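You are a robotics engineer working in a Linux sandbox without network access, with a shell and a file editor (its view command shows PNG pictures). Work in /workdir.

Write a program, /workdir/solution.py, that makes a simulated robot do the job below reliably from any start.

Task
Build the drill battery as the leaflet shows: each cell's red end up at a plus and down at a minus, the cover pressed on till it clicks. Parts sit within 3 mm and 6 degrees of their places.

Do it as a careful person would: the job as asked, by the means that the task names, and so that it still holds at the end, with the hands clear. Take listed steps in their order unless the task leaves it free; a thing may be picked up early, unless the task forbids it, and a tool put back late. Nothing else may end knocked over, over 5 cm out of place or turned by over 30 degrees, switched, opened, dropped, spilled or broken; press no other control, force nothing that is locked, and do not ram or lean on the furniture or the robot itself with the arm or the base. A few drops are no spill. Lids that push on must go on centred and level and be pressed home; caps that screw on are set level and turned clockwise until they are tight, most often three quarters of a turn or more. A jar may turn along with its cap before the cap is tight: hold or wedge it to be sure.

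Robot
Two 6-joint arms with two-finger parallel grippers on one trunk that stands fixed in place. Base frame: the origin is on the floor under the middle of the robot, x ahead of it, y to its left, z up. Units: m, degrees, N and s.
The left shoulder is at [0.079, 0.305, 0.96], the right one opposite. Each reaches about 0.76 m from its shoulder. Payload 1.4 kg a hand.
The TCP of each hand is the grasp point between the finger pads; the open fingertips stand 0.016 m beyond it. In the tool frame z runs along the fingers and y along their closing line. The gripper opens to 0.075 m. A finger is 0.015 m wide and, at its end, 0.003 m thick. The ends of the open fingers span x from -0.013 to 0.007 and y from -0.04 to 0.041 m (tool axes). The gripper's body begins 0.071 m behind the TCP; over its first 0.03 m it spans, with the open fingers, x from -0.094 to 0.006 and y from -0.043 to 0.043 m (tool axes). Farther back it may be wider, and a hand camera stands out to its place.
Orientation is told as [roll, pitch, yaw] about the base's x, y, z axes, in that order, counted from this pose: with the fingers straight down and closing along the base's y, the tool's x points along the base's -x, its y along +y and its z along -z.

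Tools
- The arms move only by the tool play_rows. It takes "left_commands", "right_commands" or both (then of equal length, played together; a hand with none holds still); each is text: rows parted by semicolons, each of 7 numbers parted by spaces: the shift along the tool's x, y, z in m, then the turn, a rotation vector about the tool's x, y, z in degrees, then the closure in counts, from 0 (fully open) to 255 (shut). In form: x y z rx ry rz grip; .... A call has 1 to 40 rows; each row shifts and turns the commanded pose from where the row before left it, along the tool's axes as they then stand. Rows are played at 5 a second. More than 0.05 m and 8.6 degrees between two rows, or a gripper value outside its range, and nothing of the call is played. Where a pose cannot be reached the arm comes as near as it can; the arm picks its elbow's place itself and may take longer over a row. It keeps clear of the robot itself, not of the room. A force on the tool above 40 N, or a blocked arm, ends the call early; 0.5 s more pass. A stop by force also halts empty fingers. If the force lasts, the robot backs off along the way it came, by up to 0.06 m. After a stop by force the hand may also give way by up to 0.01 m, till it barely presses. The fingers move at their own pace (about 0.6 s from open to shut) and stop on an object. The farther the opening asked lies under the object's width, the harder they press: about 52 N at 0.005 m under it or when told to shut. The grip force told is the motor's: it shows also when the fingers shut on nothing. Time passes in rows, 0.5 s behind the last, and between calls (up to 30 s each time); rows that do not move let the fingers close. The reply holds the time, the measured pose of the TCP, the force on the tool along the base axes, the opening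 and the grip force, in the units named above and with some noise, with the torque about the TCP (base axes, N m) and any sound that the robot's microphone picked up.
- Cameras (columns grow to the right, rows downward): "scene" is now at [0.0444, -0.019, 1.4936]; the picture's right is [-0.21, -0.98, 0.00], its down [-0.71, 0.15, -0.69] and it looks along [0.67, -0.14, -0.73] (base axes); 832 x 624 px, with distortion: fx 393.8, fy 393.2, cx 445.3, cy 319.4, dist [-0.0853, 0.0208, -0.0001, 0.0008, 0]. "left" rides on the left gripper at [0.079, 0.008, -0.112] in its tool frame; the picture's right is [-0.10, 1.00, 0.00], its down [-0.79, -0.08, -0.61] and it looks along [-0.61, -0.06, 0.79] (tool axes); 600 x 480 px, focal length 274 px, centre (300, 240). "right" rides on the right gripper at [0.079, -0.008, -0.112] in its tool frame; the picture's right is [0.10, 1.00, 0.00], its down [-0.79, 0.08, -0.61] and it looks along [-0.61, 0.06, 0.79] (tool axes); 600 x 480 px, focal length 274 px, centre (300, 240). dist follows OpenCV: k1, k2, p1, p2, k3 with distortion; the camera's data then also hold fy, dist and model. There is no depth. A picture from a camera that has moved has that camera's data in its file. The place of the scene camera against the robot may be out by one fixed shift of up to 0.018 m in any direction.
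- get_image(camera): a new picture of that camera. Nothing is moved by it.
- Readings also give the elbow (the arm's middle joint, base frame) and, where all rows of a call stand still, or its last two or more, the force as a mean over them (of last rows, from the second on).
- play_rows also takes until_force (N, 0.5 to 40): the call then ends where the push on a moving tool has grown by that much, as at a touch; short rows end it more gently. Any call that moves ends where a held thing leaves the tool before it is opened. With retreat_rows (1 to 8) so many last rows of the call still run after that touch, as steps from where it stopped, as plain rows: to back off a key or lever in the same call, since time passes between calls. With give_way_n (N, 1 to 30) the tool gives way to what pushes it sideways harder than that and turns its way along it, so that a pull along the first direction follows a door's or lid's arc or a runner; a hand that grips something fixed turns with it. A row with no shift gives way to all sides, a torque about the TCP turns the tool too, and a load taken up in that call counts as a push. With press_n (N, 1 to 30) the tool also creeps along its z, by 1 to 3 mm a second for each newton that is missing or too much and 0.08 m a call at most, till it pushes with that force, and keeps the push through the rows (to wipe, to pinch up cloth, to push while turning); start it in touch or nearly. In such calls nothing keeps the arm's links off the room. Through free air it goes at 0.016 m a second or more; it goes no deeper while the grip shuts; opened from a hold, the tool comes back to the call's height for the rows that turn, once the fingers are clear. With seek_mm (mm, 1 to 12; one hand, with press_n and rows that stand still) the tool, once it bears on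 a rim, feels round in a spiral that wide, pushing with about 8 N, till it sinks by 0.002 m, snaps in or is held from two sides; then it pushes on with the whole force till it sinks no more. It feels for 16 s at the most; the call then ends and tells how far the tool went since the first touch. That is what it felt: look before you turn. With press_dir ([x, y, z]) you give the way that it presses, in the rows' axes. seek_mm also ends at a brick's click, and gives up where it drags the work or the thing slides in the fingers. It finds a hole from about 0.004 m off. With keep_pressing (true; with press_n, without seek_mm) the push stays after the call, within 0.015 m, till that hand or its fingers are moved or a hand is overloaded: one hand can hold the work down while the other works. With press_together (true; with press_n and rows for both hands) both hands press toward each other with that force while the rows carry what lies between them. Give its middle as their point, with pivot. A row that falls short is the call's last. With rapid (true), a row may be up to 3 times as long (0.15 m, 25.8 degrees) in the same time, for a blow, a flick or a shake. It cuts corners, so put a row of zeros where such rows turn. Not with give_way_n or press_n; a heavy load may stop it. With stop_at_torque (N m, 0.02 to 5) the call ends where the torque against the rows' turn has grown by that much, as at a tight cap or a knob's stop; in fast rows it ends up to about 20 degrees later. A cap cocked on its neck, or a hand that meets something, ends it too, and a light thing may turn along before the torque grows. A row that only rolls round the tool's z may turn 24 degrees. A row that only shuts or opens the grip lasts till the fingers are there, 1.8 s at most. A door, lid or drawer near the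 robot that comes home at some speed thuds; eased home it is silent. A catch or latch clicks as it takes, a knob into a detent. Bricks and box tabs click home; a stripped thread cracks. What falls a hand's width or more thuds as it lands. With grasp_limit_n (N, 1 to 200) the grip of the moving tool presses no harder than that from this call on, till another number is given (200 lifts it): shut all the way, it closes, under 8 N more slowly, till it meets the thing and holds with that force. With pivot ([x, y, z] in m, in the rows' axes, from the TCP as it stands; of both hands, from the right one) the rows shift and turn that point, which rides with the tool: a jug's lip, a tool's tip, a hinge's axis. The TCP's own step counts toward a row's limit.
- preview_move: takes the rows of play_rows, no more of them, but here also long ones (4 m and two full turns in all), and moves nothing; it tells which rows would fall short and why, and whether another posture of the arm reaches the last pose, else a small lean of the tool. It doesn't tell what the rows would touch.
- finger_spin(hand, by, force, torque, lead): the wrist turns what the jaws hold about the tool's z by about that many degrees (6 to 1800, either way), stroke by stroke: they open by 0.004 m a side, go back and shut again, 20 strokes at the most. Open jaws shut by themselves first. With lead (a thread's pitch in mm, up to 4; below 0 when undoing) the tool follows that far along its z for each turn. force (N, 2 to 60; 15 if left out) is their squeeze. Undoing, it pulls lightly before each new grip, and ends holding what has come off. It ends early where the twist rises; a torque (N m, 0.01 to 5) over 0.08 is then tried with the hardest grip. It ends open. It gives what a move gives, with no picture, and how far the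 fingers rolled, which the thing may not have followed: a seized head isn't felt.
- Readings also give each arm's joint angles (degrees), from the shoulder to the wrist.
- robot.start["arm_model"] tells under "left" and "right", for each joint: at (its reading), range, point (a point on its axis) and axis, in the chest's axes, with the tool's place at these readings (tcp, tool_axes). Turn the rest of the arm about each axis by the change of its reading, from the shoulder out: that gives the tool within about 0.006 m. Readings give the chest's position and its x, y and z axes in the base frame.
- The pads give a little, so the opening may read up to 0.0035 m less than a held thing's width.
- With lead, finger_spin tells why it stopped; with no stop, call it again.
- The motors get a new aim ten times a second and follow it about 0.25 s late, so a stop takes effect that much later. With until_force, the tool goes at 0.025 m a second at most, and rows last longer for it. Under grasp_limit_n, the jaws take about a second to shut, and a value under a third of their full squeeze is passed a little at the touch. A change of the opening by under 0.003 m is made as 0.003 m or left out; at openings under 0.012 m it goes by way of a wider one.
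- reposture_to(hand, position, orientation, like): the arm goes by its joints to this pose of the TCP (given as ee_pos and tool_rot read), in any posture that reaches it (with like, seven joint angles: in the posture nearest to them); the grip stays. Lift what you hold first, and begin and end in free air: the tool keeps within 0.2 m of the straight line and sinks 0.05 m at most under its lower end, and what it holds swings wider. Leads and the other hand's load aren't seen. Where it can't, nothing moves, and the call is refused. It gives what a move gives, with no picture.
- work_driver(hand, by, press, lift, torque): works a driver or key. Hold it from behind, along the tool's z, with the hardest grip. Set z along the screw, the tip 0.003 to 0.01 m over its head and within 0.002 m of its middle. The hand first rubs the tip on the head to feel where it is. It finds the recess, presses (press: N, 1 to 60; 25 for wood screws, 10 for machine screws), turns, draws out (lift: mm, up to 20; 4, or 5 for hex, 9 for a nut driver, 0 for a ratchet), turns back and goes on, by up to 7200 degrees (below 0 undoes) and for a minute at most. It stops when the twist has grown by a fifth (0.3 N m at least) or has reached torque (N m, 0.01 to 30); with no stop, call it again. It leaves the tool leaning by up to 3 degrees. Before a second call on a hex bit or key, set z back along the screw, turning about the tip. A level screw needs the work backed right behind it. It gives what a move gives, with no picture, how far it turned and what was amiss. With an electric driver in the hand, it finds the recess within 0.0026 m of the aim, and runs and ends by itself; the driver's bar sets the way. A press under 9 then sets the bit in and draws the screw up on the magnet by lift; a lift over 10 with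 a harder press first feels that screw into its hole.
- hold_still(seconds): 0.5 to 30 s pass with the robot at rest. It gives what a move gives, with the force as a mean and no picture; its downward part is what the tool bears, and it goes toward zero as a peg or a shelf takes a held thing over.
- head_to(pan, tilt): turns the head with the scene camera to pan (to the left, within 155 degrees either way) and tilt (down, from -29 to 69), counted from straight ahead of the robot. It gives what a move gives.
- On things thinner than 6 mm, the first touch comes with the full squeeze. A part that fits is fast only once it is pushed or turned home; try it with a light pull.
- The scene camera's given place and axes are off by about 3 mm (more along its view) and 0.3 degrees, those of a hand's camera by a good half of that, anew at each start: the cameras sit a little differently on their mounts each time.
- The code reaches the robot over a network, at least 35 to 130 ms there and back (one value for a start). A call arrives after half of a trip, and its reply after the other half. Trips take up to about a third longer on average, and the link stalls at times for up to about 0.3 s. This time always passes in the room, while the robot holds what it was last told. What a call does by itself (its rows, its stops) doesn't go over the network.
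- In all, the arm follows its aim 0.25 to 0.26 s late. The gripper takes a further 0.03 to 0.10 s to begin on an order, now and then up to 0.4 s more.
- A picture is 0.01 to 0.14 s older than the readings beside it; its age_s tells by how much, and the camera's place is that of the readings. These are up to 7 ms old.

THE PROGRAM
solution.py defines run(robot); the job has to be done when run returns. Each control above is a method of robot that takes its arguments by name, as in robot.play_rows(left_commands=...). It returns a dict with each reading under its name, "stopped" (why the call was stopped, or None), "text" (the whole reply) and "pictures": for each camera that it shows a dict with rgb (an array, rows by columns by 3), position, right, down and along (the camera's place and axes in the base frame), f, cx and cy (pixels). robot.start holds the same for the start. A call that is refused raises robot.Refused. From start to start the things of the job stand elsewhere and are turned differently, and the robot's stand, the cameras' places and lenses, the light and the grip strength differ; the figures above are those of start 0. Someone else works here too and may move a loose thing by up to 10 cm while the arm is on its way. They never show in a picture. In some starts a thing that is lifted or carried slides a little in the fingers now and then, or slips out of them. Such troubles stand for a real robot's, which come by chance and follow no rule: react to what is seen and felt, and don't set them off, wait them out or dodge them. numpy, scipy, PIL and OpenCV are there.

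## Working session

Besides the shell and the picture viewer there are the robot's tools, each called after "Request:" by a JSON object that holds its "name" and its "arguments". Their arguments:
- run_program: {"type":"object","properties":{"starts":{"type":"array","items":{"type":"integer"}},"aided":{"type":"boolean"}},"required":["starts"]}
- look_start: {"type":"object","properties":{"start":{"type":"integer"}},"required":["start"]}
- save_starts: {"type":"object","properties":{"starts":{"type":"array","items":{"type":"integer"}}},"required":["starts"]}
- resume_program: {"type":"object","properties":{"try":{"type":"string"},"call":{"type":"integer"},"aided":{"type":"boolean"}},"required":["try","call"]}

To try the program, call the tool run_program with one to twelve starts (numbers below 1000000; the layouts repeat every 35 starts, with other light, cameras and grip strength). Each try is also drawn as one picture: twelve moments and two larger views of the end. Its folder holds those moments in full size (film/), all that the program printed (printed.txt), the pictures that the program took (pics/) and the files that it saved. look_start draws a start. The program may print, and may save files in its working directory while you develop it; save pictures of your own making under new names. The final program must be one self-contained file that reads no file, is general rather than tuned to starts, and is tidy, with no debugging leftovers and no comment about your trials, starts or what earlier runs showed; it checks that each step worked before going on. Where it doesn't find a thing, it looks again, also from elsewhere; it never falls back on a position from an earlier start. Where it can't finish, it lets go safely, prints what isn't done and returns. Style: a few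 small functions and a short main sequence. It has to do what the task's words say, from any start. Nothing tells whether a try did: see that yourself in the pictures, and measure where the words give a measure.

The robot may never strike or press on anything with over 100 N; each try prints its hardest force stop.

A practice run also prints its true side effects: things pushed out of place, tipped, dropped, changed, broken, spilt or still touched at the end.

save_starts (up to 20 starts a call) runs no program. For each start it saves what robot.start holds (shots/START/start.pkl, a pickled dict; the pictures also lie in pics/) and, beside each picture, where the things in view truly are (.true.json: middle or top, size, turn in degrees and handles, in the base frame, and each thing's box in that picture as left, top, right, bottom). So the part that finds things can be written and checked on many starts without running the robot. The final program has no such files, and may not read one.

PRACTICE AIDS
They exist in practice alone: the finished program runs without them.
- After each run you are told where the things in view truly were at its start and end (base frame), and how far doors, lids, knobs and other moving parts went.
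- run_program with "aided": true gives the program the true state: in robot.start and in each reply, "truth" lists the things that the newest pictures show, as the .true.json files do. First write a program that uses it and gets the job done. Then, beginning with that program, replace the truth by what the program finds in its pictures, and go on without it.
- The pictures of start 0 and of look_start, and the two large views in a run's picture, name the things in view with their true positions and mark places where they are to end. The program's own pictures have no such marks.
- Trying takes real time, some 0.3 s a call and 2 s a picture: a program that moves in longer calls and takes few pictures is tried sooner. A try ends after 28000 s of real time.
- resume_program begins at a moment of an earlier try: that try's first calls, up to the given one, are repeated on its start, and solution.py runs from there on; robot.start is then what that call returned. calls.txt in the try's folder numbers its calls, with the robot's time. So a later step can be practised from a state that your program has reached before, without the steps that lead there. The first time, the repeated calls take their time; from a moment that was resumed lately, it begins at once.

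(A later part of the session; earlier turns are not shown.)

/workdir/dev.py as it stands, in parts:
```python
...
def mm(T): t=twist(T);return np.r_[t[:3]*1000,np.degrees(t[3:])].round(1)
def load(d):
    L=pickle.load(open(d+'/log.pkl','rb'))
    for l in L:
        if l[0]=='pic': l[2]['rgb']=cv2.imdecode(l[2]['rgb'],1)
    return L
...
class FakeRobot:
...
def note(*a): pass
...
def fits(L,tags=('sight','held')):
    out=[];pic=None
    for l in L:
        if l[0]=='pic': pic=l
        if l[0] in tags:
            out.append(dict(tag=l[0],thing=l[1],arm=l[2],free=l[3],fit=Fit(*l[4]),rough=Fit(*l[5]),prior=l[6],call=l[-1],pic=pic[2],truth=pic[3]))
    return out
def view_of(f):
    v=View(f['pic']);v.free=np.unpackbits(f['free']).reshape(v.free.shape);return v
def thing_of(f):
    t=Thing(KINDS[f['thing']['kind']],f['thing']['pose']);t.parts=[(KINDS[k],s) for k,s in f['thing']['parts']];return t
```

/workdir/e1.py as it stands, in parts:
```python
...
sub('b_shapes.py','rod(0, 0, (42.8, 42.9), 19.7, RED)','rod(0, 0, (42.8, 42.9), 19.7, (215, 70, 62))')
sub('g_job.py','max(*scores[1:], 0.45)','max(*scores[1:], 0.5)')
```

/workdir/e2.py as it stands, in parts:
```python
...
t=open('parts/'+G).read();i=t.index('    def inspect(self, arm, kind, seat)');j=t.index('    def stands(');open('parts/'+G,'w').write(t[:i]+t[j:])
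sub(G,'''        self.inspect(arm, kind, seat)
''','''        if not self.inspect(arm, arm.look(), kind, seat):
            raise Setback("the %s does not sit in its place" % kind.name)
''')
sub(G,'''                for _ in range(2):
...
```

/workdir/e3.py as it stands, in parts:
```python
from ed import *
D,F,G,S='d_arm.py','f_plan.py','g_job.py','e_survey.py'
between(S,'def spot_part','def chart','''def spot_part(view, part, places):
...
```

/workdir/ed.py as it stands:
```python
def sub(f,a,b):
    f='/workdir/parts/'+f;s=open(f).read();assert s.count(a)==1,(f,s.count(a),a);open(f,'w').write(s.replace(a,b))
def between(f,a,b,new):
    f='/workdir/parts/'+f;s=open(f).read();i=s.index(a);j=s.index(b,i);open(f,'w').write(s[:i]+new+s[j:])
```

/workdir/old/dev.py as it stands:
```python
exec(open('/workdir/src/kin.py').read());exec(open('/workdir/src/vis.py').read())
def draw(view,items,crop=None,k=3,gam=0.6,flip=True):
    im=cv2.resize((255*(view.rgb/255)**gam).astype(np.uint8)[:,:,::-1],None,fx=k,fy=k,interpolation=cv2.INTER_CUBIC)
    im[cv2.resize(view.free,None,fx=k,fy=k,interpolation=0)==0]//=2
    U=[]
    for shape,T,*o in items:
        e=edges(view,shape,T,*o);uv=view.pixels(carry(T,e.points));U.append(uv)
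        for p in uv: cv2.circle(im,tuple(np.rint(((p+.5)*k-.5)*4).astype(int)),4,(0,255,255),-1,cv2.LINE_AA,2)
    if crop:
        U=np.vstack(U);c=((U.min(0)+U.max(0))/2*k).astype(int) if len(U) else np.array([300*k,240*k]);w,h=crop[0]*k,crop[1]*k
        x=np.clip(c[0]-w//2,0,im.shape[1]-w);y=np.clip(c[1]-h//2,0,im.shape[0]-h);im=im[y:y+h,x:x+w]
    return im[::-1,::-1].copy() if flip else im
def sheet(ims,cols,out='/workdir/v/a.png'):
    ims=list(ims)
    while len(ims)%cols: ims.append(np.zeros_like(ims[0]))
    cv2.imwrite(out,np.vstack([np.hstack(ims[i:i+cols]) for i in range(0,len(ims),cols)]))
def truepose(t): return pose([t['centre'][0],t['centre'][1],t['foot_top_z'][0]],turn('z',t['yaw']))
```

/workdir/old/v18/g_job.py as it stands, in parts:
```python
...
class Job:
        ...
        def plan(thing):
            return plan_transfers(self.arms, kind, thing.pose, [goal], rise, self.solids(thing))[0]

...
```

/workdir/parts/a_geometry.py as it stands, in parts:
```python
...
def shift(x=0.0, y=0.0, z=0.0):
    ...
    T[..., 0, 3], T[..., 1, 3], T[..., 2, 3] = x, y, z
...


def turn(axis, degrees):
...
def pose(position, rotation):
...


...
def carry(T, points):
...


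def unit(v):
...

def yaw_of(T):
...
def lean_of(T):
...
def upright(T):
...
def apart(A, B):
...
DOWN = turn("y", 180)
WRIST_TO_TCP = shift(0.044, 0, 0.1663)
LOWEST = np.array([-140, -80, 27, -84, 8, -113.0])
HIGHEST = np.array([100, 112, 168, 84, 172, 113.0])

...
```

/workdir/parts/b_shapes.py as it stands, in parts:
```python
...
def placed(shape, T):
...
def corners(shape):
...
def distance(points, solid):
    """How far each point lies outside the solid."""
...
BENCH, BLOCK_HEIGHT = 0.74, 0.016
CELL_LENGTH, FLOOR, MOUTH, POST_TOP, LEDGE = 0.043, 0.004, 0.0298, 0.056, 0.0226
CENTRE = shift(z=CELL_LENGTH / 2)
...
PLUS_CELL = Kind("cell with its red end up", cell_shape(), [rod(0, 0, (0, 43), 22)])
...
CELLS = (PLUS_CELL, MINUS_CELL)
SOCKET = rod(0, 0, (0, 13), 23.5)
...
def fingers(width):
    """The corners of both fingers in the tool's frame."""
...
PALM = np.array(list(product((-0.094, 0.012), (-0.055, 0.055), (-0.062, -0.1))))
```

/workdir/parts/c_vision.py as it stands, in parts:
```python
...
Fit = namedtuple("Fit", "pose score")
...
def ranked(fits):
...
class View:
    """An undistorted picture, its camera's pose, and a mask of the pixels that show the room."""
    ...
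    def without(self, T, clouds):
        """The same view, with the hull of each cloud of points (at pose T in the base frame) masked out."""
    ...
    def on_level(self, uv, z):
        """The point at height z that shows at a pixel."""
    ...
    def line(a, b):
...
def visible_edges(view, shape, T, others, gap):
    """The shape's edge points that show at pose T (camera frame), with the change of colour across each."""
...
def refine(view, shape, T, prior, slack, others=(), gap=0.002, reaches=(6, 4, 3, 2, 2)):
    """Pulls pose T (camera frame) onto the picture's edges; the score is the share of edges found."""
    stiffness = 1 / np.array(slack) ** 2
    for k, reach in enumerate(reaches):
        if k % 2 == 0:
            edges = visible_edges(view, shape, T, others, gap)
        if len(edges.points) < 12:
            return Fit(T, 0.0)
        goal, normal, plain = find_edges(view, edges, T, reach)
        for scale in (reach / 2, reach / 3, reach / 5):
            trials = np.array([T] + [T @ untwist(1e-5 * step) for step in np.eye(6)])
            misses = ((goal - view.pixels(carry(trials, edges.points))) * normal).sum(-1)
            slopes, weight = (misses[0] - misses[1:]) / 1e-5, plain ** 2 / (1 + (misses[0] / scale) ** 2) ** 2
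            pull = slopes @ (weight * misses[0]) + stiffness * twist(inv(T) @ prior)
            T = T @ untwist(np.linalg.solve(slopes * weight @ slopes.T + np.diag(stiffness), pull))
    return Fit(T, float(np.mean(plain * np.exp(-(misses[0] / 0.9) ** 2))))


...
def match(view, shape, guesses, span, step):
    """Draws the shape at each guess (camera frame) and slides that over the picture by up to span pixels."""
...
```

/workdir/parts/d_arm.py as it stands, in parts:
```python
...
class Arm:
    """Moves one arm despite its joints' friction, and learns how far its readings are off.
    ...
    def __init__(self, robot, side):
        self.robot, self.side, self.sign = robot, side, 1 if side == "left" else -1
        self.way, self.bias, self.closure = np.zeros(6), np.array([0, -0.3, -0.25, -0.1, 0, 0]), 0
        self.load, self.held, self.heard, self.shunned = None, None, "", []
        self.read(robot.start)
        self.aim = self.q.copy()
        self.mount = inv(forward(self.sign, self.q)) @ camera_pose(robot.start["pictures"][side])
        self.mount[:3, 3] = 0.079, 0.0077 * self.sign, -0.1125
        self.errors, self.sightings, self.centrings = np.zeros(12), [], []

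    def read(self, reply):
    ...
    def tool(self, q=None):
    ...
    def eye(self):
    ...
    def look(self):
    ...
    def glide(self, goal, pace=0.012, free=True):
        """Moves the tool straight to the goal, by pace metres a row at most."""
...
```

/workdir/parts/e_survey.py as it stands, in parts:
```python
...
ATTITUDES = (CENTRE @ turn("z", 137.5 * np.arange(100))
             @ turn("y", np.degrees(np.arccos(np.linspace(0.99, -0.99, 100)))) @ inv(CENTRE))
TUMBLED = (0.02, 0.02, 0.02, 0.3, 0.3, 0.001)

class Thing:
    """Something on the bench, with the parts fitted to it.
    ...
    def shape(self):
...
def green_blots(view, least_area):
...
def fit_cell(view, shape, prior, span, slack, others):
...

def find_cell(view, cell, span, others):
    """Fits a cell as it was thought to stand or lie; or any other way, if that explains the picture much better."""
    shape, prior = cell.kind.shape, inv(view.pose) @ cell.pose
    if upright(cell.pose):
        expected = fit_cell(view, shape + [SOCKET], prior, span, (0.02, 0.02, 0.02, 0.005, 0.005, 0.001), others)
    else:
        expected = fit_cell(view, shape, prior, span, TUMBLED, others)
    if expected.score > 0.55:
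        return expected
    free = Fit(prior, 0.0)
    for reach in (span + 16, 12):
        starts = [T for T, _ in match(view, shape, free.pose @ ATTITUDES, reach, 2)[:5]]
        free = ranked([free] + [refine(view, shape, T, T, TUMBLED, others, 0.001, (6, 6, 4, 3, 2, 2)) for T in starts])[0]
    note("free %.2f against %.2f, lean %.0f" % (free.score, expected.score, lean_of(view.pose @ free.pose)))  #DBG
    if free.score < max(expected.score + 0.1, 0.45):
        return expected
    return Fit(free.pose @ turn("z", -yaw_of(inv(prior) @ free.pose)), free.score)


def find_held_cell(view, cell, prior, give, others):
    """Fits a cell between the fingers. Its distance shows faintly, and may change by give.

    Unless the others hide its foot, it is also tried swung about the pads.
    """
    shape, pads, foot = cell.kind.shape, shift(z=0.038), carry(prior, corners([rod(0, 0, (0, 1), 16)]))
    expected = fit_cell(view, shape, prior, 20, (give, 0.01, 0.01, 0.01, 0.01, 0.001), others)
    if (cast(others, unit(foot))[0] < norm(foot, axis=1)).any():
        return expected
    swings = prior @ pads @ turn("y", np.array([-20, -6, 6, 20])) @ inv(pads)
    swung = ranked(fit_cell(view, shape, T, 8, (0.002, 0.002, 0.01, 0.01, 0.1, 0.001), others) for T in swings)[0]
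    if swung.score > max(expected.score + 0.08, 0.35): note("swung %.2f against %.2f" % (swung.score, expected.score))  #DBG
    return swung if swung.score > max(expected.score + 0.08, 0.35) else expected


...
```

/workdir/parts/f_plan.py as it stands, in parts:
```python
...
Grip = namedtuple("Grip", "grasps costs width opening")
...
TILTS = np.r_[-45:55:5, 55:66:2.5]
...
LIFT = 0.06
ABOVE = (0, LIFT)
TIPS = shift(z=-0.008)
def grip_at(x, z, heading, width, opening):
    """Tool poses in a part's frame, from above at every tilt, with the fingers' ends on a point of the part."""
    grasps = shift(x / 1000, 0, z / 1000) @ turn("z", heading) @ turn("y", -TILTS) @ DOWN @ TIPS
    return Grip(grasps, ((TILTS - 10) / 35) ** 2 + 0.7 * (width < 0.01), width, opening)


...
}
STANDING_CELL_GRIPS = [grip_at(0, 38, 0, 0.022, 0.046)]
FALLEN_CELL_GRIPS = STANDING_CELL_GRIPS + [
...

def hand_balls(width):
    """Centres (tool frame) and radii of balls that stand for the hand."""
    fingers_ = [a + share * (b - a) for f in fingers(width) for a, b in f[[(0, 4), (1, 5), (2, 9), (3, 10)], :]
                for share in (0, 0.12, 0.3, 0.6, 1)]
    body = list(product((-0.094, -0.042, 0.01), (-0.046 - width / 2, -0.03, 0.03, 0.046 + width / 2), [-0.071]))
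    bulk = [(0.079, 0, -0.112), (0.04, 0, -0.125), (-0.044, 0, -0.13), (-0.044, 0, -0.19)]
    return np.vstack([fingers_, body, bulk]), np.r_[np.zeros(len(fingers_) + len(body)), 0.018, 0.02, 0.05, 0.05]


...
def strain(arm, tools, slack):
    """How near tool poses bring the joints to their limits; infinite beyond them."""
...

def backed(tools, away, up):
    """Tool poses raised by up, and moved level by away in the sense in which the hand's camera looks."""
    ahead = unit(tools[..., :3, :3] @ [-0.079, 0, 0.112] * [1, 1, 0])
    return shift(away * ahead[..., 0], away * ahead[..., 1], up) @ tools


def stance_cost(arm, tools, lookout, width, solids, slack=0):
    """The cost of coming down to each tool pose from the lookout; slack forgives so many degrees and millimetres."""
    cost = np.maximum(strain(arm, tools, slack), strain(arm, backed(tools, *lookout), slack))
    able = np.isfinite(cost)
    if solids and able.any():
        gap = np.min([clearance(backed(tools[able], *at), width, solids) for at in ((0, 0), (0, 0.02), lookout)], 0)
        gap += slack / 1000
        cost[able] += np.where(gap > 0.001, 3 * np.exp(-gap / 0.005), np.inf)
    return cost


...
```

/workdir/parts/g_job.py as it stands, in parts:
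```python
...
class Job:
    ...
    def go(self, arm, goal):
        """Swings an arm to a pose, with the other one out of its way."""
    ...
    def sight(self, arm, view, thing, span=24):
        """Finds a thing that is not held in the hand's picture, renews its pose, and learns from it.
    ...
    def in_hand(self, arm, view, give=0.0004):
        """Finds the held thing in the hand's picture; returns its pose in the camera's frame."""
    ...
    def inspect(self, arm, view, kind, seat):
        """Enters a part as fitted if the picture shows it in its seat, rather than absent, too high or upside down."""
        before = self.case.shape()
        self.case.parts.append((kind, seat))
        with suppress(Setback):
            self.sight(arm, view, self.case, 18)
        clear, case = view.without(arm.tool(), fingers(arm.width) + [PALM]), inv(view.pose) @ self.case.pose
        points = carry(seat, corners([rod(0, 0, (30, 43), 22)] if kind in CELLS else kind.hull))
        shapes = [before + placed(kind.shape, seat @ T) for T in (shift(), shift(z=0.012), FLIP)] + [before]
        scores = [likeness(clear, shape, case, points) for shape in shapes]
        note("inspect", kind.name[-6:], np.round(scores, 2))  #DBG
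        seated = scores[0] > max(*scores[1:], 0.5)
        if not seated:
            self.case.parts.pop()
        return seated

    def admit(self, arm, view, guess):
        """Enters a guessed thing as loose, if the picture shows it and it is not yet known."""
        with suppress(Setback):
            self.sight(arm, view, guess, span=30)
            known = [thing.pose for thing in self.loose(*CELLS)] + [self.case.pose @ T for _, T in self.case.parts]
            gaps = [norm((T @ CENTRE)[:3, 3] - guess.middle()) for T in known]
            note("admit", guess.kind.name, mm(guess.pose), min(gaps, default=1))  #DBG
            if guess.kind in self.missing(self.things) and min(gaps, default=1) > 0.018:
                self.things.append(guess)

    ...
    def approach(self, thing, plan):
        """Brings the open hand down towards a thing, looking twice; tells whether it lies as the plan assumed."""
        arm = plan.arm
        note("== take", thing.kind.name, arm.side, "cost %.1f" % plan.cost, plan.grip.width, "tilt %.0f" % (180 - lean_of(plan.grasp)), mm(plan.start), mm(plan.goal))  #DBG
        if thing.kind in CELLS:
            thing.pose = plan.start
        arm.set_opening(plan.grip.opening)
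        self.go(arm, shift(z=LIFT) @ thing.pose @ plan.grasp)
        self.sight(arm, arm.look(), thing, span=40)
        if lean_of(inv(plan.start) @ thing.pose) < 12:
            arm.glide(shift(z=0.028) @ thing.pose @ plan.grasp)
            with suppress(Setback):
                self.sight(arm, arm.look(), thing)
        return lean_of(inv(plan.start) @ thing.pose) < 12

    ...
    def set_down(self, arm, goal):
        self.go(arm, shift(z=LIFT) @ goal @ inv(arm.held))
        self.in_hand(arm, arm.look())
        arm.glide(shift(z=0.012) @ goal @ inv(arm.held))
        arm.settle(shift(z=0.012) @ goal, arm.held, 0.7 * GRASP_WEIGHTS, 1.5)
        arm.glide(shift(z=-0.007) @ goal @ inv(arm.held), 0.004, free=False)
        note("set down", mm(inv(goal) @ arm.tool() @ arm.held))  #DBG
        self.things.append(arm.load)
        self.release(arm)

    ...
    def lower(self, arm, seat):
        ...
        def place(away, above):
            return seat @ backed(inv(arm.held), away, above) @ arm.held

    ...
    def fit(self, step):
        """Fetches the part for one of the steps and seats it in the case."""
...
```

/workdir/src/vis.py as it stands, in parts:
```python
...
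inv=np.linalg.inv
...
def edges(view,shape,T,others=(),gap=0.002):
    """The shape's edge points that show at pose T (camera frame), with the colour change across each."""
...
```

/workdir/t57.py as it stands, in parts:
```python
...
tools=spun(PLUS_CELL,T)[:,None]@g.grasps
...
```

```bash
cd /workdir && cat t18.py | head -70; for r in 025_start40 025_start50 025_start44 025_start51 025_start53 025_start49 023_start1 023_start18 023_start19 023_start11 023_start13 023_start6; do echo $r $(grep admit runs/$r/notes.txt | sed 's/^\[\([0-9]*\) .*/\1/' | uniq | tr '\n' ' '); done
```

```text
from dev import *
W=pickle.load(open('v/worlds.pkl','rb'))
f=lambda p:'%s%.1f/%d/%d'%(p.arm.side[0],p.cost,-tilt_of(p),p.arm.joints(p.goal@p.grasp)[2]) if p.arm else '--'
Arm.look=lambda s:None
class J(Job):
    def approach(s,*a): return True
    def take(s,thing,plan):
        print(f(plan),'w%.0f'%(plan.grip.width*1000) if plan.grip.width>.04 else '',end=' ');s.things.remove(thing);s.t=thing;plan.arm.held=inv(plan.grasp);plan.arm.width=plan.grip.width;plan.arm.load=thing
    def set_down(s,arm,goal):
        s.t.pose=goal;s.things.append(s.t);arm.load=None;print('->',mm(goal)[[0,1]].round(),'' if upright(goal) else 'lying',end=' ')
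    def survey(s): pass
    def look_over(s,*a): raise Setback('unreachable')
    def search(s,*a): pass
    def lower(s,*a): pass
    press_home=lower
    def release(s,arm): arm.load=None
    def inspect(s,arm,view,kind,seat): s.case.parts.append((kind,seat));return True
def world(s):
    job=J(FakeRobot());job.things=[Thing(KINDS[n],p) for n,p in W[s]]
    job.case,job.board,job.cover=[job.loose(k)[0] for k in (CASE,BOARD,COVER)];return job
if __name__=='__main__':
  for s in W:
    if len(sys.argv)>1 and str(s) not in sys.argv: continue
    job=world(s);t0=time.time()
    print(s,end=': ');job.place_case();print('(%.0fs) |'%(time.time()-t0),end=' ')
    for k in range(12): job.fit(k)
    print('%.0fs'%(time.time()-t0))
025_start40 108 116 140 148 217 225 250 258 302
025_start50 97 146 271 432
025_start44
025_start51
025_start53 140 144
025_start49 61 112 138
023_start1 195 197 238 293
023_start18 156 186
023_start19 198 228 258 321 431
023_start11
023_start13 180
023_start6 261
```

```bash
cd /workdir && cat > t60.py <<'EOF'
from dev import *
SETS={'025_start40':[108,140,217,250,302],'025_start50':[97,271,432],'025_start53':[140],'025_start49':[61,112,138],'023_start1':[195,238,293],'023_start18':[156,186],'023_start19':[198,228,258,321,431],'023_start13':[180],'023_start6':[261]}
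out=[]
for r,calls in SETS.items():
    L=load('runs/'+r);F=fits(L)
    for c in calls:
        fs=[f for f in F if f['call']==c]
        cs=[f for f in fs if f['thing']['kind']=='case']
        if not cs: print(r,c,'no case');continue
        f=cs[0];a=f['arm'];arm=Arm(FakeRobot(),a['side']);arm.errors=a['errors'];arm.mount=a['mount'];arm.q=a['q'];arm.width=a['width']
        view=View(f['pic']);view.pose=arm.tool()@arm.eye()
        case=thing_of(f);case.pose=view.pose@f['fit'].pose
        tr=f['truth']
        tc=[t for t in tr if t['name'].startswith('battery') and 'cell' not in t['name']] if tr else []
        names=set(t['name'] for t in tr) if tr else None
        out.append(dict(run=r,call=c,pic=f['pic'],pose=view.pose,arm=a,case=f['thing'],casepose=case.pose,truth=tr))
        print(r,c,len(case.parts),names)
pickle.dump(out,open('v/strays.pkl','wb'))
print(out[0]['truth'][:4])
EOF
python t60.py
```

```text
025_start40 108 2 {'cell block', 'leaflet', 'hand crank', 'link board', 'battery cell', 'battery case', 'battery cover'}
025_start40 140 2 {'cell block', 'leaflet', 'hand crank', 'link board', 'battery cell', 'battery case', 'battery cover'}
025_start40 217 2 {'cell block', 'leaflet', 'hand crank', 'link board', 'battery cell', 'battery case', 'battery cover'}
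025_start40 250 2 {'cell block', 'leaflet', 'hand crank', 'link board', 'battery cell', 'battery case', 'battery cover'}
025_start40 302 2 {'cell block', 'leaflet', 'hand crank', 'link board', 'battery cell', 'battery case', 'battery cover'}
025_start50 97 2 {'cell block', 'punch box', 'leaflet', 'link board', 'battery cell', 'battery case', 'battery cover'}
025_start50 271 7 {'cell block', 'punch box', 'leaflet', 'link board', 'battery cell', 'battery case', 'battery cover'}
025_start50 432 7 {'cell block', 'punch box', 'leaflet', 'link board', 'battery cell', 'battery case', 'battery cover'}
025_start53 140 2 {'cell block', 'leaflet', 'hand crank', 'link board', 'battery cell', 'battery case', 'battery cover'}
025_start49 61 no case
025_start49 112 no case
025_start49 138 1 {'cell block', 'small grindstone', 'leaflet', 'link board', 'battery cell', 'battery case', 'battery cover'}
023_start1 195 5 {'cell block', 'punch box', 'leaflet', 'link board', 'battery cell', 'battery case', 'battery cover'}
023_start1 238 5 {'cell block', 'punch box', 'leaflet', 'link board', 'battery cell', 'battery case', 'battery cover'}
023_start1 293 5 {'cell block', 'punch box', 'leaflet', 'link board', 'battery cell', 'battery case', 'battery cover'}
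023_start18 156 3 {'cell block', 'leaflet', 'hand crank', 'link board', 'battery cell', 'battery case', 'battery cover'}
023_start18 186 3 {'cell block', 'punch box', 'leaflet', 'link board', 'battery cell', 'battery case', 'battery cover'}
023_start19 198 4 {'cell block', 'leaflet', 'link board', 'battery cell', 'battery case', 'battery cover'}
023_start19 228 4 {'cell block', 'leaflet', 'link board', 'battery cell', 'battery case', 'battery cover'}
023_start19 258 4 {'cell block', 'leaflet', 'link board', 'battery cell', 'battery case', 'battery cover'}
023_start19 321 4 {'cell block', 'leaflet', 'link board', 'battery cell', 'battery case', 'battery cover'}
023_start19 431 4 None
023_start13 180 3 {'cell block', 'punch box', 'leaflet', 'link board', 'battery cell', 'battery case', 'battery cover'}
023_start6 261 6 {'cell block', 'punch box', 'leaflet', 'link board', 'battery cell', 'battery case', 'battery cover'}
[{'name': 'battery case', 'centre': [0.404, -0.05, 0.771], 'size': [0.154, 0.06, 0.056], 'yaw': -65.0, 'tilt': 0, 'foot_top_z': [0.743, 0.799]}, {'name': 'battery cell', 'centre': [0.405, -0.022, 0.769], 'size': [0.022, 0.022, 0.043], 'yaw': 13.0, 'tilt': 0, 'foot_top_z': [0.747, 0.79]}, {'name': 'battery cell', 'centre': [0.472, 0.037, 0.751], 'size': [0.022, 0.022, 0.043], 'yaw': -42.0, 'tilt': 90, 'foot_top_z': [0.736, 0.767]}, {'name': 'battery cell', 'centre': [0.412, -0.056, 0.784], 'size': [0.022, 0.022, 0.043], 'yaw': 114.0, 'tilt': 108, 'foot_top_z': [0.765, 0.802]}]
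```

```bash
cd /workdir && cat > t61.py <<'EOF'
from dev import *
D=pickle.load(open('v/strays.pkl','rb'))
def setup(d):
    a=d['arm'];arm=Arm(FakeRobot(),a['side']);arm.errors=a['errors'];arm.mount=a['mount'];arm.q=a['q'];arm.width=a['width']
    view=View(d['pic']);view.pose=d['pose'];case=thing_of(dict(thing=d['case']));case.pose=d['casepose']
    tr=d['truth'] or [];tc=[t for t in tr if t['name']=='battery case']
    strays=[]
    if tc:
        C=shift(*tc[0]['centre'][:2],0.743)@turn('z',tc[0]['yaw'])
        if abs((yaw_of(inv(C)@case.pose)))>90: C=C@turn('z',180)
        for t in tr:
            if t['name']=='battery cell':
                p=carry(inv(C),[t['centre']])[0]
                if norm(p[:2])<0.14 and min([norm((T@CENTRE)[:3,3]-p) for _,T in case.parts],default=1)>0.008: strays.append((p,t['tilt']))
    return arm,view,case,strays
def tumbled(view,shape,prior,reaches,others):
    free=Fit(prior,0.0)
    for reach in reaches:
        starts=[T for T,_ in match(view,shape,free.pose@ATTITUDES,reach,2)[:5]]
        free=ranked([free]+[refine(view,shape,T,T,TUMBLED,others,0.001,(6,6,4,3,2,2)) for T in starts])[0]
    return free
if __name__=='__main__':
  for d in D[int(sys.argv[1])::2]:
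    arm,view,case,strays=setup(d)
    print(d['run'],d['call'],len(case.parts),'true',[((p*1000).round().tolist(),t) for p,t in strays])
    bare=view.without(case.pose,[carry(T,corners(PLUS_CELL.hull)) for _,T in case.parts])
    clear=view.without(arm.tool(),fingers(arm.width)+[PALM])
    others=placed(case.shape(),inv(view.pose)@case.pose)
    for uv in green_blots(bare,60):
        place=shift(*view.on_level(uv,BENCH+0.04))@inv(CENTRE)
        if apart(place,case.pose)>0.14: continue
        prior=inv(view.pose)@place;res=[]
        def show(fit):
            p=carry(inv(case.pose)@view.pose@fit.pose,[(0,0,0.0215)])[0]
            e=min([norm(p-s) for s,_ in strays],default=1)
            return '%s %.2f e%3.0f l%3.0f'%('OK ' if e<0.012 else '-- ',fit.score,e*1000,lean_of(view.pose@fit.pose))
        res.append(show(find_cell(clear,Thing(PLUS_CELL,place),30,others)))
        res.append(show(find_cell(clear,Thing(PLUS_CELL,place),6,others)))
        res.append(show(tumbled(clear,PLUS_CELL.shape,prior,(20,12),others)))
        res.append(show(tumbled(clear,PLUS_CELL.shape,prior,(12,12),others)))
        print('   ',uv.round(),mm(inv(case.pose)@place@CENTRE)[:2],' | '.join(res))
EOF
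(python t61.py 0 > v/o0.txt & python t61.py 1 > v/o1.txt; wait); cat v/o0.txt v/o1.txt
```

```text
025_start40 108 2 true [([-50.0, 98.0, 8.0], 90), ([9.0, 5.0, 41.0], 108)]
    [283. 164.] [10.1  6.4] OK  0.65 e  1 l108 | OK  0.65 e  1 l108 | OK  0.65 e  1 l108 | OK  0.65 e  1 l108
    [330. 235.] [-45.8  80.5] OK  0.14 e 12 l  0 | OK  0.14 e 12 l  0 | --  0.45 e 18 l172 | --  0.45 e 18 l172
025_start40 217 2 true [([-51.0, 97.0, 8.0], 90), ([9.0, 11.0, 40.0], 107), ([84.0, -106.0, 21.0], 180)]
    [123.  43.] [  69.3 -107.4] OK  0.70 e  2 l179 | OK  0.70 e  2 l179 | OK  0.70 e  2 l179 | OK  0.70 e  2 l179
    [289. 179.] [13.6 13.6] --  0.79 e 39 l  3 | OK  0.65 e  5 l107 | OK  0.65 e  5 l107 | OK  0.65 e  5 l107
    [385. 213.] [-56.   79.1] --  0.30 e 31 l  0 | --  0.14 e 38 l  0 | --  0.20 e 40 l154 | --  0.20 e 40 l154
025_start40 302 2 true [([-51.0, 98.0, 8.0], 90), ([18.0, 13.0, 39.0], 60), ([13.0, -67.0, 21.0], 180)]
    [247.  54.] [  3.5 -74.1] OK  0.56 e  2 l179 | OK  0.57 e  1 l179 | OK  0.56 e  0 l179 | OK  0.56 e  0 l179
    [270. 177.] [26.9 10.1] OK  0.69 e  4 l 59 | OK  0.69 e  4 l 59 | OK  0.69 e  4 l 59 | OK  0.69 e  4 l 59
    [383. 211.] [-56.1  79.3] --  0.30 e 31 l  0 | --  0.13 e 37 l  0 | --  0.21 e 44 l135 | --  0.21 e 44 l135
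025_start50 271 7 true [([3.0, -13.0, 48.0], 67), ([40.0, -44.0, 21.0], 0)]
    [290.  48.] [ 47.  -55.5] OK  0.55 e  1 l  0 | OK  0.61 e  4 l 10 | OK  0.63 e  4 l  7 | OK  0.52 e  1 l  0
    [281.  89.] [ 39.2 -33.2] OK  0.55 e  1 l  0 | OK  0.53 e  5 l  9 | OK  0.53 e  5 l  9 | OK  0.52 e  1 l  0
    [302. 127.] [ 12.9 -21.5] OK  0.63 e  6 l 65 | OK  0.59 e  6 l 65 | --  0.68 e 40 l  4 | --  0.73 e 39 l  4
025_start53 140 2 true [([-23.0, 48.0, 21.0], 0), ([-105.0, 87.0, 22.0], 180), ([16.0, 2.0, 51.0], 180)]
    [277. 170.] [18.2  5.6] --  0.75 e 37 l  3 | --  0.08 e 12 l  0 | OK  0.41 e  8 l178 | OK  0.41 e  8 l178
    [418. 208.] [-98.3  68.3] OK  0.46 e  5 l172 | OK  0.46 e  5 l172 | OK  0.46 e  5 l172 | OK  0.46 e  5 l172
    [304. 260.] [ 18.  125.7] --  0.68 e117 l  0 | --  0.68 e117 l  0 | --  0.61 e119 l  1 | --  0.61 e119 l  1
023_start1 195 5 true [([131.0, 26.0, 22.0], 180), ([-42.0, -13.0, 40.0], 58)]
    [489.  37.] [120.9  37.2] OK  0.53 e  3 l178 | OK  0.53 e  3 l178 | OK  0.53 e  3 l178 | OK  0.53 e  3 l178
    [260. 183.] [-46.2 -12.9] --  0.58 e 31 l175 | --  0.45 e 27 l168 | --  0.45 e 27 l168 | --  0.47 e 32 l132
023_start1 293 5 true [([131.0, 27.0, 22.0], 180), ([75.0, -80.0, 21.0], 0), ([-44.0, -11.0, 40.0], 53)]
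    [481.   7.] [125.8  16.1] --  0.02 e 24 l  0 | --  0.03 e 22 l  0 | --  0.08 e 26 l162 | --  0.06 e 14 l156
    [419. 150.] [ 74.7 -55.1] OK  0.82 e  4 l  0 | OK  0.82 e  4 l  0 | OK  0.76 e  4 l  0 | OK  0.76 e  4 l  0
    [261. 186.] [-50.3 -11.1] --  0.52 e 30 l175 | --  0.97 e 18 l142 | OK  0.67 e  3 l 54 | OK  0.67 e  2 l 53
023_start18 186 3 true [([85.0, -22.0, 33.0], 152), ([130.0, -1.0, 22.0], 180), ([-3.0, 5.0, 40.0], 114)]
    [468.  84.] [119.7   8. ] OK  0.18 e  6 l  0 | OK  0.18 e  6 l  0 | OK  0.42 e  6 l179 | OK  0.42 e  6 l179
    [418. 133.] [ 87.  -14.5] OK  0.64 e  7 l152 | OK  0.64 e  7 l152 | OK  0.64 e  7 l152 | OK  0.64 e  7 l152
    [298. 171.] [ -7.  -13.9] --  0.81 e 28 l  0 | OK  0.55 e  6 l111 | OK  0.55 e  6 l111 | OK  0.54 e  1 l111
023_start19 228 4 true [([50.0, -6.0, 40.0], 56)]
    [339. 201.] [ 48.2 -16.1] OK  0.77 e  1 l 57 | OK  0.77 e  1 l 57 | OK  0.77 e  1 l 57 | OK  0.77 e  1 l 57
023_start19 321 4 true [([16.0, 92.0, 21.0], 180), ([45.0, 4.0, 41.0], 120)]
    [476. 163.] [-104.3   88.9] --  0.81 e120 l 90 | --  0.81 e120 l 90 | --  0.81 e120 l 90 | --  0.81 e120 l 90
    [260. 195.] [50.3  7.2] OK  0.65 e  3 l120 | OK  0.65 e  3 l120 | OK  0.65 e  3 l120 | OK  0.65 e  3 l120
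    [343. 217.] [ 7.  74.5] OK  0.74 e  3 l178 | OK  0.74 e  3 l178 | OK  0.74 e  3 l178 | OK  0.74 e  3 l178
023_start13 180 3 true [([25.0, 19.0, 40.0], 67)]
    [333. 163.] [27.7  6.9] --  0.57 e 34 l173 | OK  0.65 e  1 l 69 | OK  0.65 e  1 l 69 | OK  0.65 e  1 l 69
025_start40 140 2 true [([-50.0, 98.0, 8.0], 90), ([9.0, 5.0, 41.0], 108), ([56.0, -21.0, 41.0], 104)]
    [221. 122.] [ 57.4 -19.9] OK  0.58 e  1 l105 | OK  0.58 e  1 l105 | OK  0.58 e  1 l105 | OK  0.58 e  1 l105
    [283. 163.] [10.3  6.4] OK  0.66 e  1 l108 | OK  0.66 e  1 l108 | OK  0.66 e  1 l108 | OK  0.66 e  1 l108
    [330. 234.] [-45.8  80. ] OK  0.14 e 12 l  0 | OK  0.14 e 12 l  0 | --  0.44 e 16 l171 | --  0.44 e 16 l171
025_start40 250 2 true [([-51.0, 97.0, 8.0], 90), ([9.0, 11.0, 40.0], 107), ([84.0, -106.0, 21.0], 180)]
    [116.  36.] [  69.5 -107.4] OK  0.75 e  2 l180 | OK  0.75 e  2 l180 | OK  0.75 e  2 l180 | OK  0.74 e  2 l180
    [287. 176.] [13.7 13.6] OK  0.65 e  5 l107 | OK  0.65 e  5 l107 | OK  0.65 e  5 l107 | OK  0.65 e  5 l107
    [383. 210.] [-55.7  78.8] --  0.28 e 25 l  0 | --  0.12 e 38 l  0 | --  0.23 e 46 l134 | --  0.23 e 46 l134
025_start50 97 2 true [([22.0, -2.0, 51.0], 180)]
    [327. 142.] [20.3 -2.3] OK  0.50 e  2 l179 | OK  0.50 e  2 l179 | OK  0.50 e  3 l179 | OK  0.51 e  2 l179
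025_start50 432 7 true [([5.0, -12.0, 47.0], 66)]
    [319. 180.] [ 14.1 -18.5] OK  0.75 e  1 l 67 | OK  0.75 e  1 l 67 | OK  0.75 e  1 l 67 | OK  0.75 e  1 l 67
025_start49 138 1 true [([22.0, 125.0, 10.0], 85)]
    [243. 244.] [ 19.6 109.1] OK  0.82 e  2 l 85 | OK  0.82 e  2 l 85 | OK  0.82 e  2 l 85 | OK  0.82 e  2 l 85
023_start1 238 5 true [([131.0, 27.0, 22.0], 180), ([72.0, -80.0, 21.0], 0), ([-44.0, -11.0, 40.0], 53)]
    [467.  13.] [119.2  28. ] OK  0.75 e  7 l179 | OK  0.75 e  7 l179 | OK  0.75 e  7 l179 | OK  0.75 e  9 l177
    [420. 165.] [ 71.7 -55. ] OK  0.81 e  3 l  0 | OK  0.81 e  3 l  0 | OK  0.76 e  3 l  0 | OK  0.76 e  3 l  0
    [267. 199.] [-50.6 -12. ] --  0.60 e 29 l176 | --  0.56 e 31 l174 | OK  0.71 e  2 l 54 | OK  0.71 e  2 l 53
023_start18 156 3 true [([85.0, -22.0, 33.0], 152), ([130.0, -1.0, 22.0], 180), ([-3.0, 5.0, 40.0], 114)]
    [287. 168.] [ -1.9 -14.7] OK  0.51 e  6 l119 | OK  0.51 e  6 l119 | OK  0.50 e  4 l120 | OK  0.50 e  4 l120
    [403. 216.] [115.1   5.6] --  0.18 e 22 l  0 | --  0.18 e 22 l  0 | OK  0.42 e  6 l171 | OK  0.42 e  6 l171
    [354. 211.] [ 73.4 -16.3] --  0.08 e 13 l  0 | --  0.53 e 13 l144 | --  0.53 e 13 l144 | --  0.53 e 13 l144
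023_start19 198 4 true [([50.0, -6.0, 40.0], 56)]
    [294. 209.] [ 48.8 -13.7] OK  0.68 e  2 l 56 | OK  0.68 e  2 l 56 | OK  0.68 e  2 l 56 | OK  0.68 e  2 l 56
023_start19 258 4 true [([50.0, -6.0, 40.0], 56)]
    [473. 162.] [-105.8   88.7] --  0.82 e195 l 90 | --  0.82 e195 l 90 | --  0.82 e195 l 90 | --  0.82 e195 l 90
    [243. 184.] [ 49.6 -11.5] OK  0.67 e  9 l 55 | OK  0.69 e 11 l 55 | OK  0.69 e 11 l 55 | OK  0.69 e 11 l 55
023_start19 431 4 true []
    [157.   7.] [-78.4  96. ] --  0.15 e1000 l  0 | --  0.05 e1000 l  0 | --  0.17 e1000 l 87 | --  0.16 e1000 l147
    [309.  50.] [ 8.5 64.9] --  0.24 e1000 l  0 | --  0.24 e1000 l  0 | --  0.38 e1000 l172 | --  0.38 e1000 l172
    [369. 146.] [48.  0.] --  0.62 e1000 l  0 | --  0.60 e1000 l121 | --  0.60 e1000 l121 | --  0.60 e1000 l121
023_start6 261 6 true [([70.0, 68.0, 11.0], 90), ([-25.0, -10.0, 46.0], 154)]
    [302. 111.] [-23.8 -18.2] --  0.78 e 32 l  1 | OK  0.64 e  1 l154 | OK  0.64 e  1 l154 | OK  0.65 e  2 l154
    [310. 210.] [48.5 50.7] OK  0.54 e  2 l 90 | OK  0.54 e  2 l 90 | OK  0.54 e  2 l 90 | OK  0.54 e  2 l 90
```

```bash
cd /workdir && cat > e21.py <<'EOF'
from ed import *
between('e_survey.py','def find_cell(','def find_held_cell(','''def find_cell(view, cell, span, others):
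    """Fits a loose cell as it was thought to stand or lie; or any other way, if that explains the picture much better.

    A fit that coincides with a cell among the others does not count.
    """
    def distinct(fits):
        return [fit for fit in fits if all(distance((fit.pose @ CENTRE)[:3, 3], s) > 0 for s in others if s.round)]

    shape, prior = cell.kind.shape, inv(view.pose) @ cell.pose
    stood = ([SOCKET], PLUMB) if upright(cell.pose) else ([], TUMBLED)
    free = Fit(prior, 0.0)
    expected = ranked([free] + distinct([fit_cell(view, shape + stood[0], prior, span, stood[1], others)]))[0]
    if expected.score > 0.55:
        return expected
    for reach in (span + 16, 12):
        starts = distinct(match(view, shape, free.pose @ ATTITUDES, reach, 2))[:5]
        fits = [refine(view, shape, T, T, TUMBLED, others, 0.001, (6, 6, 4, 3, 2, 2)) for T, _ in starts]
        free = ranked([free] + distinct(fits))[0]
    note("free %.2f against %.2f, lean %.0f" % (free.score, expected.score, lean_of(view.pose @ free.pose)))  #DBG
    if free.score < max(expected.score + 0.1, 0.45):
        return expected
    return Fit(free.pose @ turn("z", -yaw_of(inv(prior) @ free.pose)), free.score)


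''')
sub('e_survey.py','''    stood = ([SOCKET], PLUMB) if upright(cell.pose) else ([], TUMBLED)
    free = Fit(prior, 0.0)
    expected = ranked([free] + distinct([fit_cell(view, shape + stood[0], prior, span, stood[1], others)]))[0]
''','''    socket, slack = ([SOCKET], PLUMB) if upright(cell.pose) else ([], TUMBLED)
    free = Fit(prior, 0.0)
    expected = ranked([free] + distinct([fit_cell(view, shape + socket, prior, span, slack, others)]))[0]
''')
sub('e_survey.py','TUMBLED = (0.02, 0.02, 0.02, 0.3, 0.3, 0.001)','PLUMB, TUMBLED = (0.02, 0.02, 0.02, 0.005, 0.005, 0.001), (0.02, 0.02, 0.02, 0.3, 0.3, 0.001)')
EOF
python e21.py
sed -i 's/res.append(show(find_cell(clear,Thing(PLUS_CELL,place),6,others)))/res.append(show(find_cell(clear,Thing(PLUS_CELL,place),8,others)))/; /res.append(show(tumbled/d' t61.py
(python t61.py 0 > v/o0.txt & python t61.py 1 > v/o1.txt; wait); cat v/o0.txt v/o1.txt | grep -B1 -E "^ .*--" | grep -v '^--'
```

```text
    [289. 179.] [13.6 13.6] OK  0.65 e  5 l107 | OK  0.65 e  5 l107
    [385. 213.] [-56.   79.1] --  0.30 e 31 l  0 | --  0.14 e 38 l  0
    [270. 177.] [26.9 10.1] OK  0.69 e  4 l 59 | OK  0.69 e  4 l 59
    [383. 211.] [-56.1  79.3] --  0.30 e 31 l  0 | --  0.13 e 37 l  0
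025_start53 140 2 true [([-23.0, 48.0, 21.0], 0), ([-105.0, 87.0, 22.0], 180), ([16.0, 2.0, 51.0], 180)]
    [277. 170.] [18.2  5.6] --  0.08 e 12 l  0 | --  0.08 e 12 l  0
    [418. 208.] [-98.3  68.3] OK  0.46 e  5 l172 | OK  0.46 e  5 l172
    [304. 260.] [ 18.  125.7] --  0.68 e117 l  0 | --  0.68 e117 l  0
023_start1 293 5 true [([131.0, 27.0, 22.0], 180), ([75.0, -80.0, 21.0], 0), ([-44.0, -11.0, 40.0], 53)]
    [481.   7.] [125.8  16.1] --  0.02 e 24 l  0 | --  0.01 e 24 l  0
    [419. 150.] [ 74.7 -55.1] OK  0.82 e  4 l  0 | OK  0.82 e  4 l  0
    [261. 186.] [-50.3 -11.1] OK  0.67 e  2 l 53 | --  0.97 e 18 l142
    [418. 133.] [ 87.  -14.5] OK  0.64 e  7 l152 | OK  0.64 e  7 l152
    [298. 171.] [ -7.  -13.9] --  0.00 e 19 l  0 | --  0.04 e 24 l  0
023_start19 321 4 true [([16.0, 92.0, 21.0], 180), ([45.0, 4.0, 41.0], 120)]
    [476. 163.] [-104.3   88.9] --  0.81 e120 l 90 | --  0.81 e120 l 90
    [287. 176.] [13.7 13.6] OK  0.66 e  4 l107 | OK  0.65 e  5 l107
    [383. 210.] [-55.7  78.8] --  0.28 e 25 l  0 | --  0.12 e 38 l  0
    [420. 165.] [ 71.7 -55. ] OK  0.81 e  3 l  0 | OK  0.81 e  3 l  0
    [267. 199.] [-50.6 -12. ] --  0.19 e 19 l  0 | OK  0.71 e  2 l 54
023_start18 156 3 true [([85.0, -22.0, 33.0], 152), ([130.0, -1.0, 22.0], 180), ([-3.0, 5.0, 40.0], 114)]
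    [287. 168.] [ -1.9 -14.7] --  0.03 e 28 l  0 | --  0.02 e 24 l  0
    [403. 216.] [115.1   5.6] --  0.18 e 22 l  0 | --  0.18 e 22 l  0
    [354. 211.] [ 73.4 -16.3] --  0.08 e 13 l  0 | --  0.53 e 13 l144
023_start19 258 4 true [([50.0, -6.0, 40.0], 56)]
    [473. 162.] [-105.8   88.7] --  0.82 e195 l 90 | --  0.82 e195 l 90
023_start19 431 4 true []
    [157.   7.] [-78.4  96. ] --  0.15 e1000 l  0 | --  0.07 e1000 l  0
    [309.  50.] [ 8.5 64.9] --  0.24 e1000 l  0 | --  0.24 e1000 l  0
    [369. 146.] [48.  0.] --  0.60 e1000 l121 | --  0.60 e1000 l121
```

```bash
cd /workdir && python - <<'EOF'
s=open('t61.py').read()
s=s.replace("    tr=d['truth'] or []","    if d['run']=='023_start18': case.parts.pop()\n    tr=d['truth'] or []")
s=s.replace("res.append(show(find_cell(clear,Thing(PLUS_CELL,place),30,others)))","res.append(show(find_cell(clear,Thing(PLUS_CELL,place),14,others)))").replace("place),8,others","place),20,others")
s=s.replace("if apart(place,case.pose)>0.14","if apart(place,case.pose)>0.085")
open('t61.py','w').write(s)
EOF
(python t61.py 0 > v/o0.txt & python t61.py 1 > v/o1.txt; wait); cat v/o0.txt v/o1.txt | grep -B1 -E "^ .*--" | grep -v '^--'
```

```text
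025_start53 140 2 true [([-23.0, 48.0, 21.0], 0), ([-105.0, 87.0, 22.0], 180), ([16.0, 2.0, 51.0], 180)]
    [277. 170.] [18.2  5.6] --  0.08 e 12 l  0 | --  0.08 e 12 l  0
023_start1 293 5 true [([131.0, 27.0, 22.0], 180), ([75.0, -80.0, 21.0], 0), ([-44.0, -11.0, 40.0], 53)]
    [261. 186.] [-50.3 -11.1] --  0.97 e 18 l142 | --  0.97 e 18 l142
    [297. 159.] [-0.3 -3.4] OK  0.53 e  7 l117 | OK  0.53 e  7 l117
    [354. 211.] [ 73.4 -16.3] --  0.53 e 13 l144 | OK  0.68 e  9 l145
023_start19 431 4 true []
    [309.  50.] [ 8.5 64.9] --  0.24 e1000 l  0 | --  0.24 e1000 l  0
    [369. 146.] [48.  0.] --  0.60 e1000 l121 | --  0.60 e1000 l121
```

```bash
cd /workdir && cat > t62.py <<'EOF'
from t61 import *
import dev
d=[d for d in D if d['run']=='023_start1' and d['call']==293][0]
arm,view,case,strays=setup(d)
clear=view.without(arm.tool(),fingers(arm.width)+[PALM]);others=placed(case.shape(),inv(view.pose)@case.pose)
place=shift(*view.on_level([261,186],BENCH+0.04))@inv(CENTRE)
fit=find_cell(clear,Thing(PLUS_CELL,place),20,others)
print(fit.score,len(visible_edges(clear,PLUS_CELL.shape,fit.pose,others,0.001).points))
for r in ('024_start35','024_start42'):
    F=fits(load('runs/'+r));N={}
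    for f in F:
        t=thing_of(f);v=view_of(f);cell=t.kind in CELLS
        N.setdefault((f['tag'],t.kind.name[:4]),[]).append(len(visible_edges(v,t.shape(),f['fit'].pose,(),0.001 if cell else 0.002).points))
    for k,v in N.items(): print(k,len(v),np.percentile(v,[0,10,50]))
EOF
python t62.py
```

```text
0.6796342686076084 244
('sight', 'link') 3 [498.  500.4 510. ]
('sight', 'case') 75 [404.  570.6 856. ]
('sight', 'cove') 3 [517.  517.6 520. ]
('sight', 'cell') 24 [210.  237.3 260.5]
('held', 'cell') 61 [216. 217. 263.]
('held', 'link') 4 [521. 521. 521.]
('held', 'cove') 9 [462.  462.8 463. ]
('sight', 'link') 3 [491.  491.4 493. ]
('sight', 'case') 76 [392. 661. 924.]
('sight', 'cove') 3 [518.  518.6 521. ]
('held', 'case') 2 [381. 381. 381.]
('sight', 'cell') 20 [206.  215.9 261. ]
('held', 'cell') 60 [221. 221. 264.]
('held', 'link') 4 [523. 523. 523.]
('held', 'cove') 8 [464. 464. 464.]
```

```bash
cd /workdir && cat > e22.py <<'EOF'
from ed import *
sub('c_vision.py','if len(edges.points) < 12:','if len(edges.points) < 40:')
sub('g_job.py','self.sight(arm, view, guess, span=30)','self.sight(arm, view, guess, span=18 if guess.kind in CELLS else 30)')
between('f_plan.py','STANDING_CELL_GRIPS = ','def hand_balls','''

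def cell_grip(grasps, cost, width, opening):
    """A grip on a cell; it costs more where the hand's camera would see the cell end on."""
    end_on = norm(carry(grasps, [LENS])[:, 0, :2], axis=1) < 0.02
    return Grip(grasps, cost + 5 * end_on, width, opening)


STANDING_CELL_GRIPS = [cell_grip(*grip_at(0, 38, 0, 0.022, 0.046))]
FALLEN_CELL_GRIPS = STANDING_CELL_GRIPS + [
    cell_grip(CENTRE @ turn("y", np.arange(0, 360, 10)) @ TIPS, 1, 0.022, 0.046),
    cell_grip(CENTRE @ turn("x", np.array([90, -90])) @ TIPS, 1, CELL_LENGTH, 0.064)]
CRAMPED_CELL_GRIPS = [
    cell_grip(shift(0, aside, z) @ turn("y", np.arange(0, 360, 15)) @ shift(z=-0.011), cost, 0.022, 0.031)
    for aside, cost in ((0, 6), (-0.006, 8), (0.006, 8)) for z in np.linspace(0.006, 0.037, 5)
] + [cell_grip(CENTRE @ turn("x", np.array([90, -90])) @ shift(aside, 0, -0.014), 6, CELL_LENGTH, 0.056)
     for aside in (-0.007, 0.007)]


''')
sub('f_plan.py','''@ TIPS
    return Grip(grasps, ((TILTS''','''@ TIPS
    return Grip(grasps, ((TILTS''')
s=open('parts/f_plan.py').read().replace('}\n\n\ndef cell_grip','}\n\n\ndef cell_grip');open('parts/f_plan.py','w').write(s)
sub('f_plan.py','bulk = [(0.079, 0, -0.112),','bulk = [LENS,')
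sub('a_geometry.py','WRIST_TO_TCP = shift(0.044, 0, 0.1663)\n','WRIST_TO_TCP = shift(0.044, 0, 0.1663)\nLENS = np.array([0.079, 0, -0.1125])\n')
sub('d_arm.py','self.mount[:3, 3] = 0.079, 0.0077 * self.sign, -0.1125','self.mount[:3, 3] = LENS + [0, 0.0077 * self.sign, 0]')
between('f_plan.py','def backed(','def stance_cost','''def backed(tools, away, up):
    """Tool poses raised by up, and moved level by away in the sense in which the hand's camera looks.

    They rise at right angles to the fingers' closing line.
    """
    ahead, closing = unit(tools[..., :3, :3] @ -LENS * [1, 1, 0]), tools[..., :3, 1]
    step = away * ahead + up * unit([0, 0, 1] - closing[..., 2:] * closing)
    return shift(*np.moveaxis(step, -1, 0)) @ tools


''')
sub('f_plan.py','''    cost = np.maximum(strain(arm, tools, slack), strain(arm, backed(tools, *lookout), slack))
''','''    cost = np.maximum(strain(arm, tools, slack), strain(arm, backed(tools, *lookout), slack))
    cost += (tools[..., 2, 1] / 0.45) ** 2
''')
sub('g_job.py','self.go(arm, shift(z=LIFT) @ thing.pose @ plan.grasp)','self.go(arm, backed(thing.pose @ plan.grasp, *ABOVE))')
sub('g_job.py','arm.glide(shift(z=0.028) @ thing.pose @ plan.grasp)','arm.glide(backed(thing.pose @ plan.grasp, 0, 0.028))')
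sub('g_job.py','return seat @ backed(inv(arm.held), away, above) @ arm.held','return seat @ shift(z=above) @ backed(inv(arm.held), away, 0) @ arm.held')
sub('g_job.py','''        self.in_hand(arm, arm.look())
        arm.glide(shift(z=0.012)''','''        with suppress(Setback):
            self.in_hand(arm, arm.look())
        arm.glide(shift(z=0.012)''')
sub('g_job.py','seated = scores[0] > max(*scores[1:], 0.5)','seated = scores[0] > max(max(scores[1:]) - 0.03, 0.5)')
EOF
python e22.py; sed -n 15,50p parts/f_plan.py; python t57.py | tail -12; cp -r parts /tmp/p21
```

```text
    """Tool poses in a part's frame, from above at every tilt, with the fingers' ends on a point of the part."""
    grasps = shift(x / 1000, 0, z / 1000) @ turn("z", heading) @ turn("y", -TILTS) @ DOWN @ TIPS
    return Grip(grasps, ((TILTS - 10) / 35) ** 2 + 0.7 * (width < 0.01), width, opening)


GRIPS = {
    CASE.name: [grip_at(0, 19, heading, 0.060, 0.075) for heading in (0, 180)]
    + [grip_at(x, 45, heading, width, 0.032) for x, width in ((-68, 0.008), (68, 0.005)) for heading in SPINS[::2]],
    BOARD.name: [grip_at(-25, 36, heading, 0.021, 0.044) for heading in (90, 270)],
    COVER.name: [grip_at(-25, 52, heading, 0.032, 0.054) for heading in (90, 270)],
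}


def cell_grip(grasps, cost, width, opening):
    """A grip on a cell; it costs more where the hand's camera would see the cell end on."""
    end_on = norm(carry(grasps, [LENS])[:, 0, :2], axis=1) < 0.02
    return Grip(grasps, cost + 5 * end_on, width, opening)


STANDING_CELL_GRIPS = [cell_grip(*grip_at(0, 38, 0, 0.022, 0.046))]
FALLEN_CELL_GRIPS = STANDING_CELL_GRIPS + [
    cell_grip(CENTRE @ turn("y", np.arange(0, 360, 10)) @ TIPS, 1, 0.022, 0.046),
    cell_grip(CENTRE @ turn("x", np.array([90, -90])) @ TIPS, 1, CELL_LENGTH, 0.064)]
CRAMPED_CELL_GRIPS = [
    cell_grip(shift(0, aside, z) @ turn("y", np.arange(0, 360, 15)) @ shift(z=-0.011), cost, 0.022, 0.031)
    for aside, cost in ((0, 6), (-0.006, 8), (0.006, 8)) for z in np.linspace(0.006, 0.037, 5)
] + [cell_grip(CENTRE @ turn("x", np.array([90, -90])) @ shift(aside, 0, -0.014), 6, CELL_LENGTH, 0.056)
     for aside in (-0.007, 0.007)]


def hand_balls(width):
    """Centres (tool frame) and radii of balls that stand for the hand."""
    fingers_ = [a + share * (b - a) for f in fingers(width) for a, b in f[[(0, 4), (1, 5), (2, 9), (3, 10)], :]
                for share in (0, 0.12, 0.3, 0.6, 1)]
    body = list(product((-0.094, -0.042, 0.01), (-0.046 - width / 2, -0.03, 0.03, 0.046 + width / 2), [-0.071]))
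    bulk = [LENS, (0.04, 0, -0.125), (-0.044, 0, -0.13), (-0.044, 0, -0.19)]
5 0 [-0.64 -0.04 -0.77] [inf, inf] [0, -84] -84 [inf, inf]
6 0 [-0.82 -0.05 -0.57] [inf, inf] [-5, -53] -53 [inf, inf]
11 1 [ 0.77  0.04 -0.64] [inf, inf] [-3, -4] -38 [inf, inf]
12 1 [ 0.57  0.02 -0.82] [inf, inf] [0, -5] -11 [inf, inf]
13 1 [ 0.34  0.01 -0.94] [inf, inf] [1, -3] -3 [inf, inf]
14 1 [ 0.09 -0.   -1.  ] [inf, inf] [1, -7] -7 [inf, inf]
15 1 [-0.17 -0.02 -0.98] [inf, inf] [1, -45] -45 [inf, inf]
16 1 [-0.42 -0.03 -0.91] [inf, inf] [1, -51] -51 [inf, inf]
17 1 [-0.64 -0.04 -0.77] [inf, inf] [1, -59] -59 [inf, inf]
18 1 [-0.82 -0.05 -0.57] [inf, inf] [-2, -88] -88 [inf, inf]
23 0 [ 0.77  0.04 -0.64] [0.5, 0.0] [1, -4] -27 [inf, inf]
r9.2/90/61 w43 -> [422. -16.] lying r3.9/50/136  -> [433. -86.]  r1.4/15/120  
```

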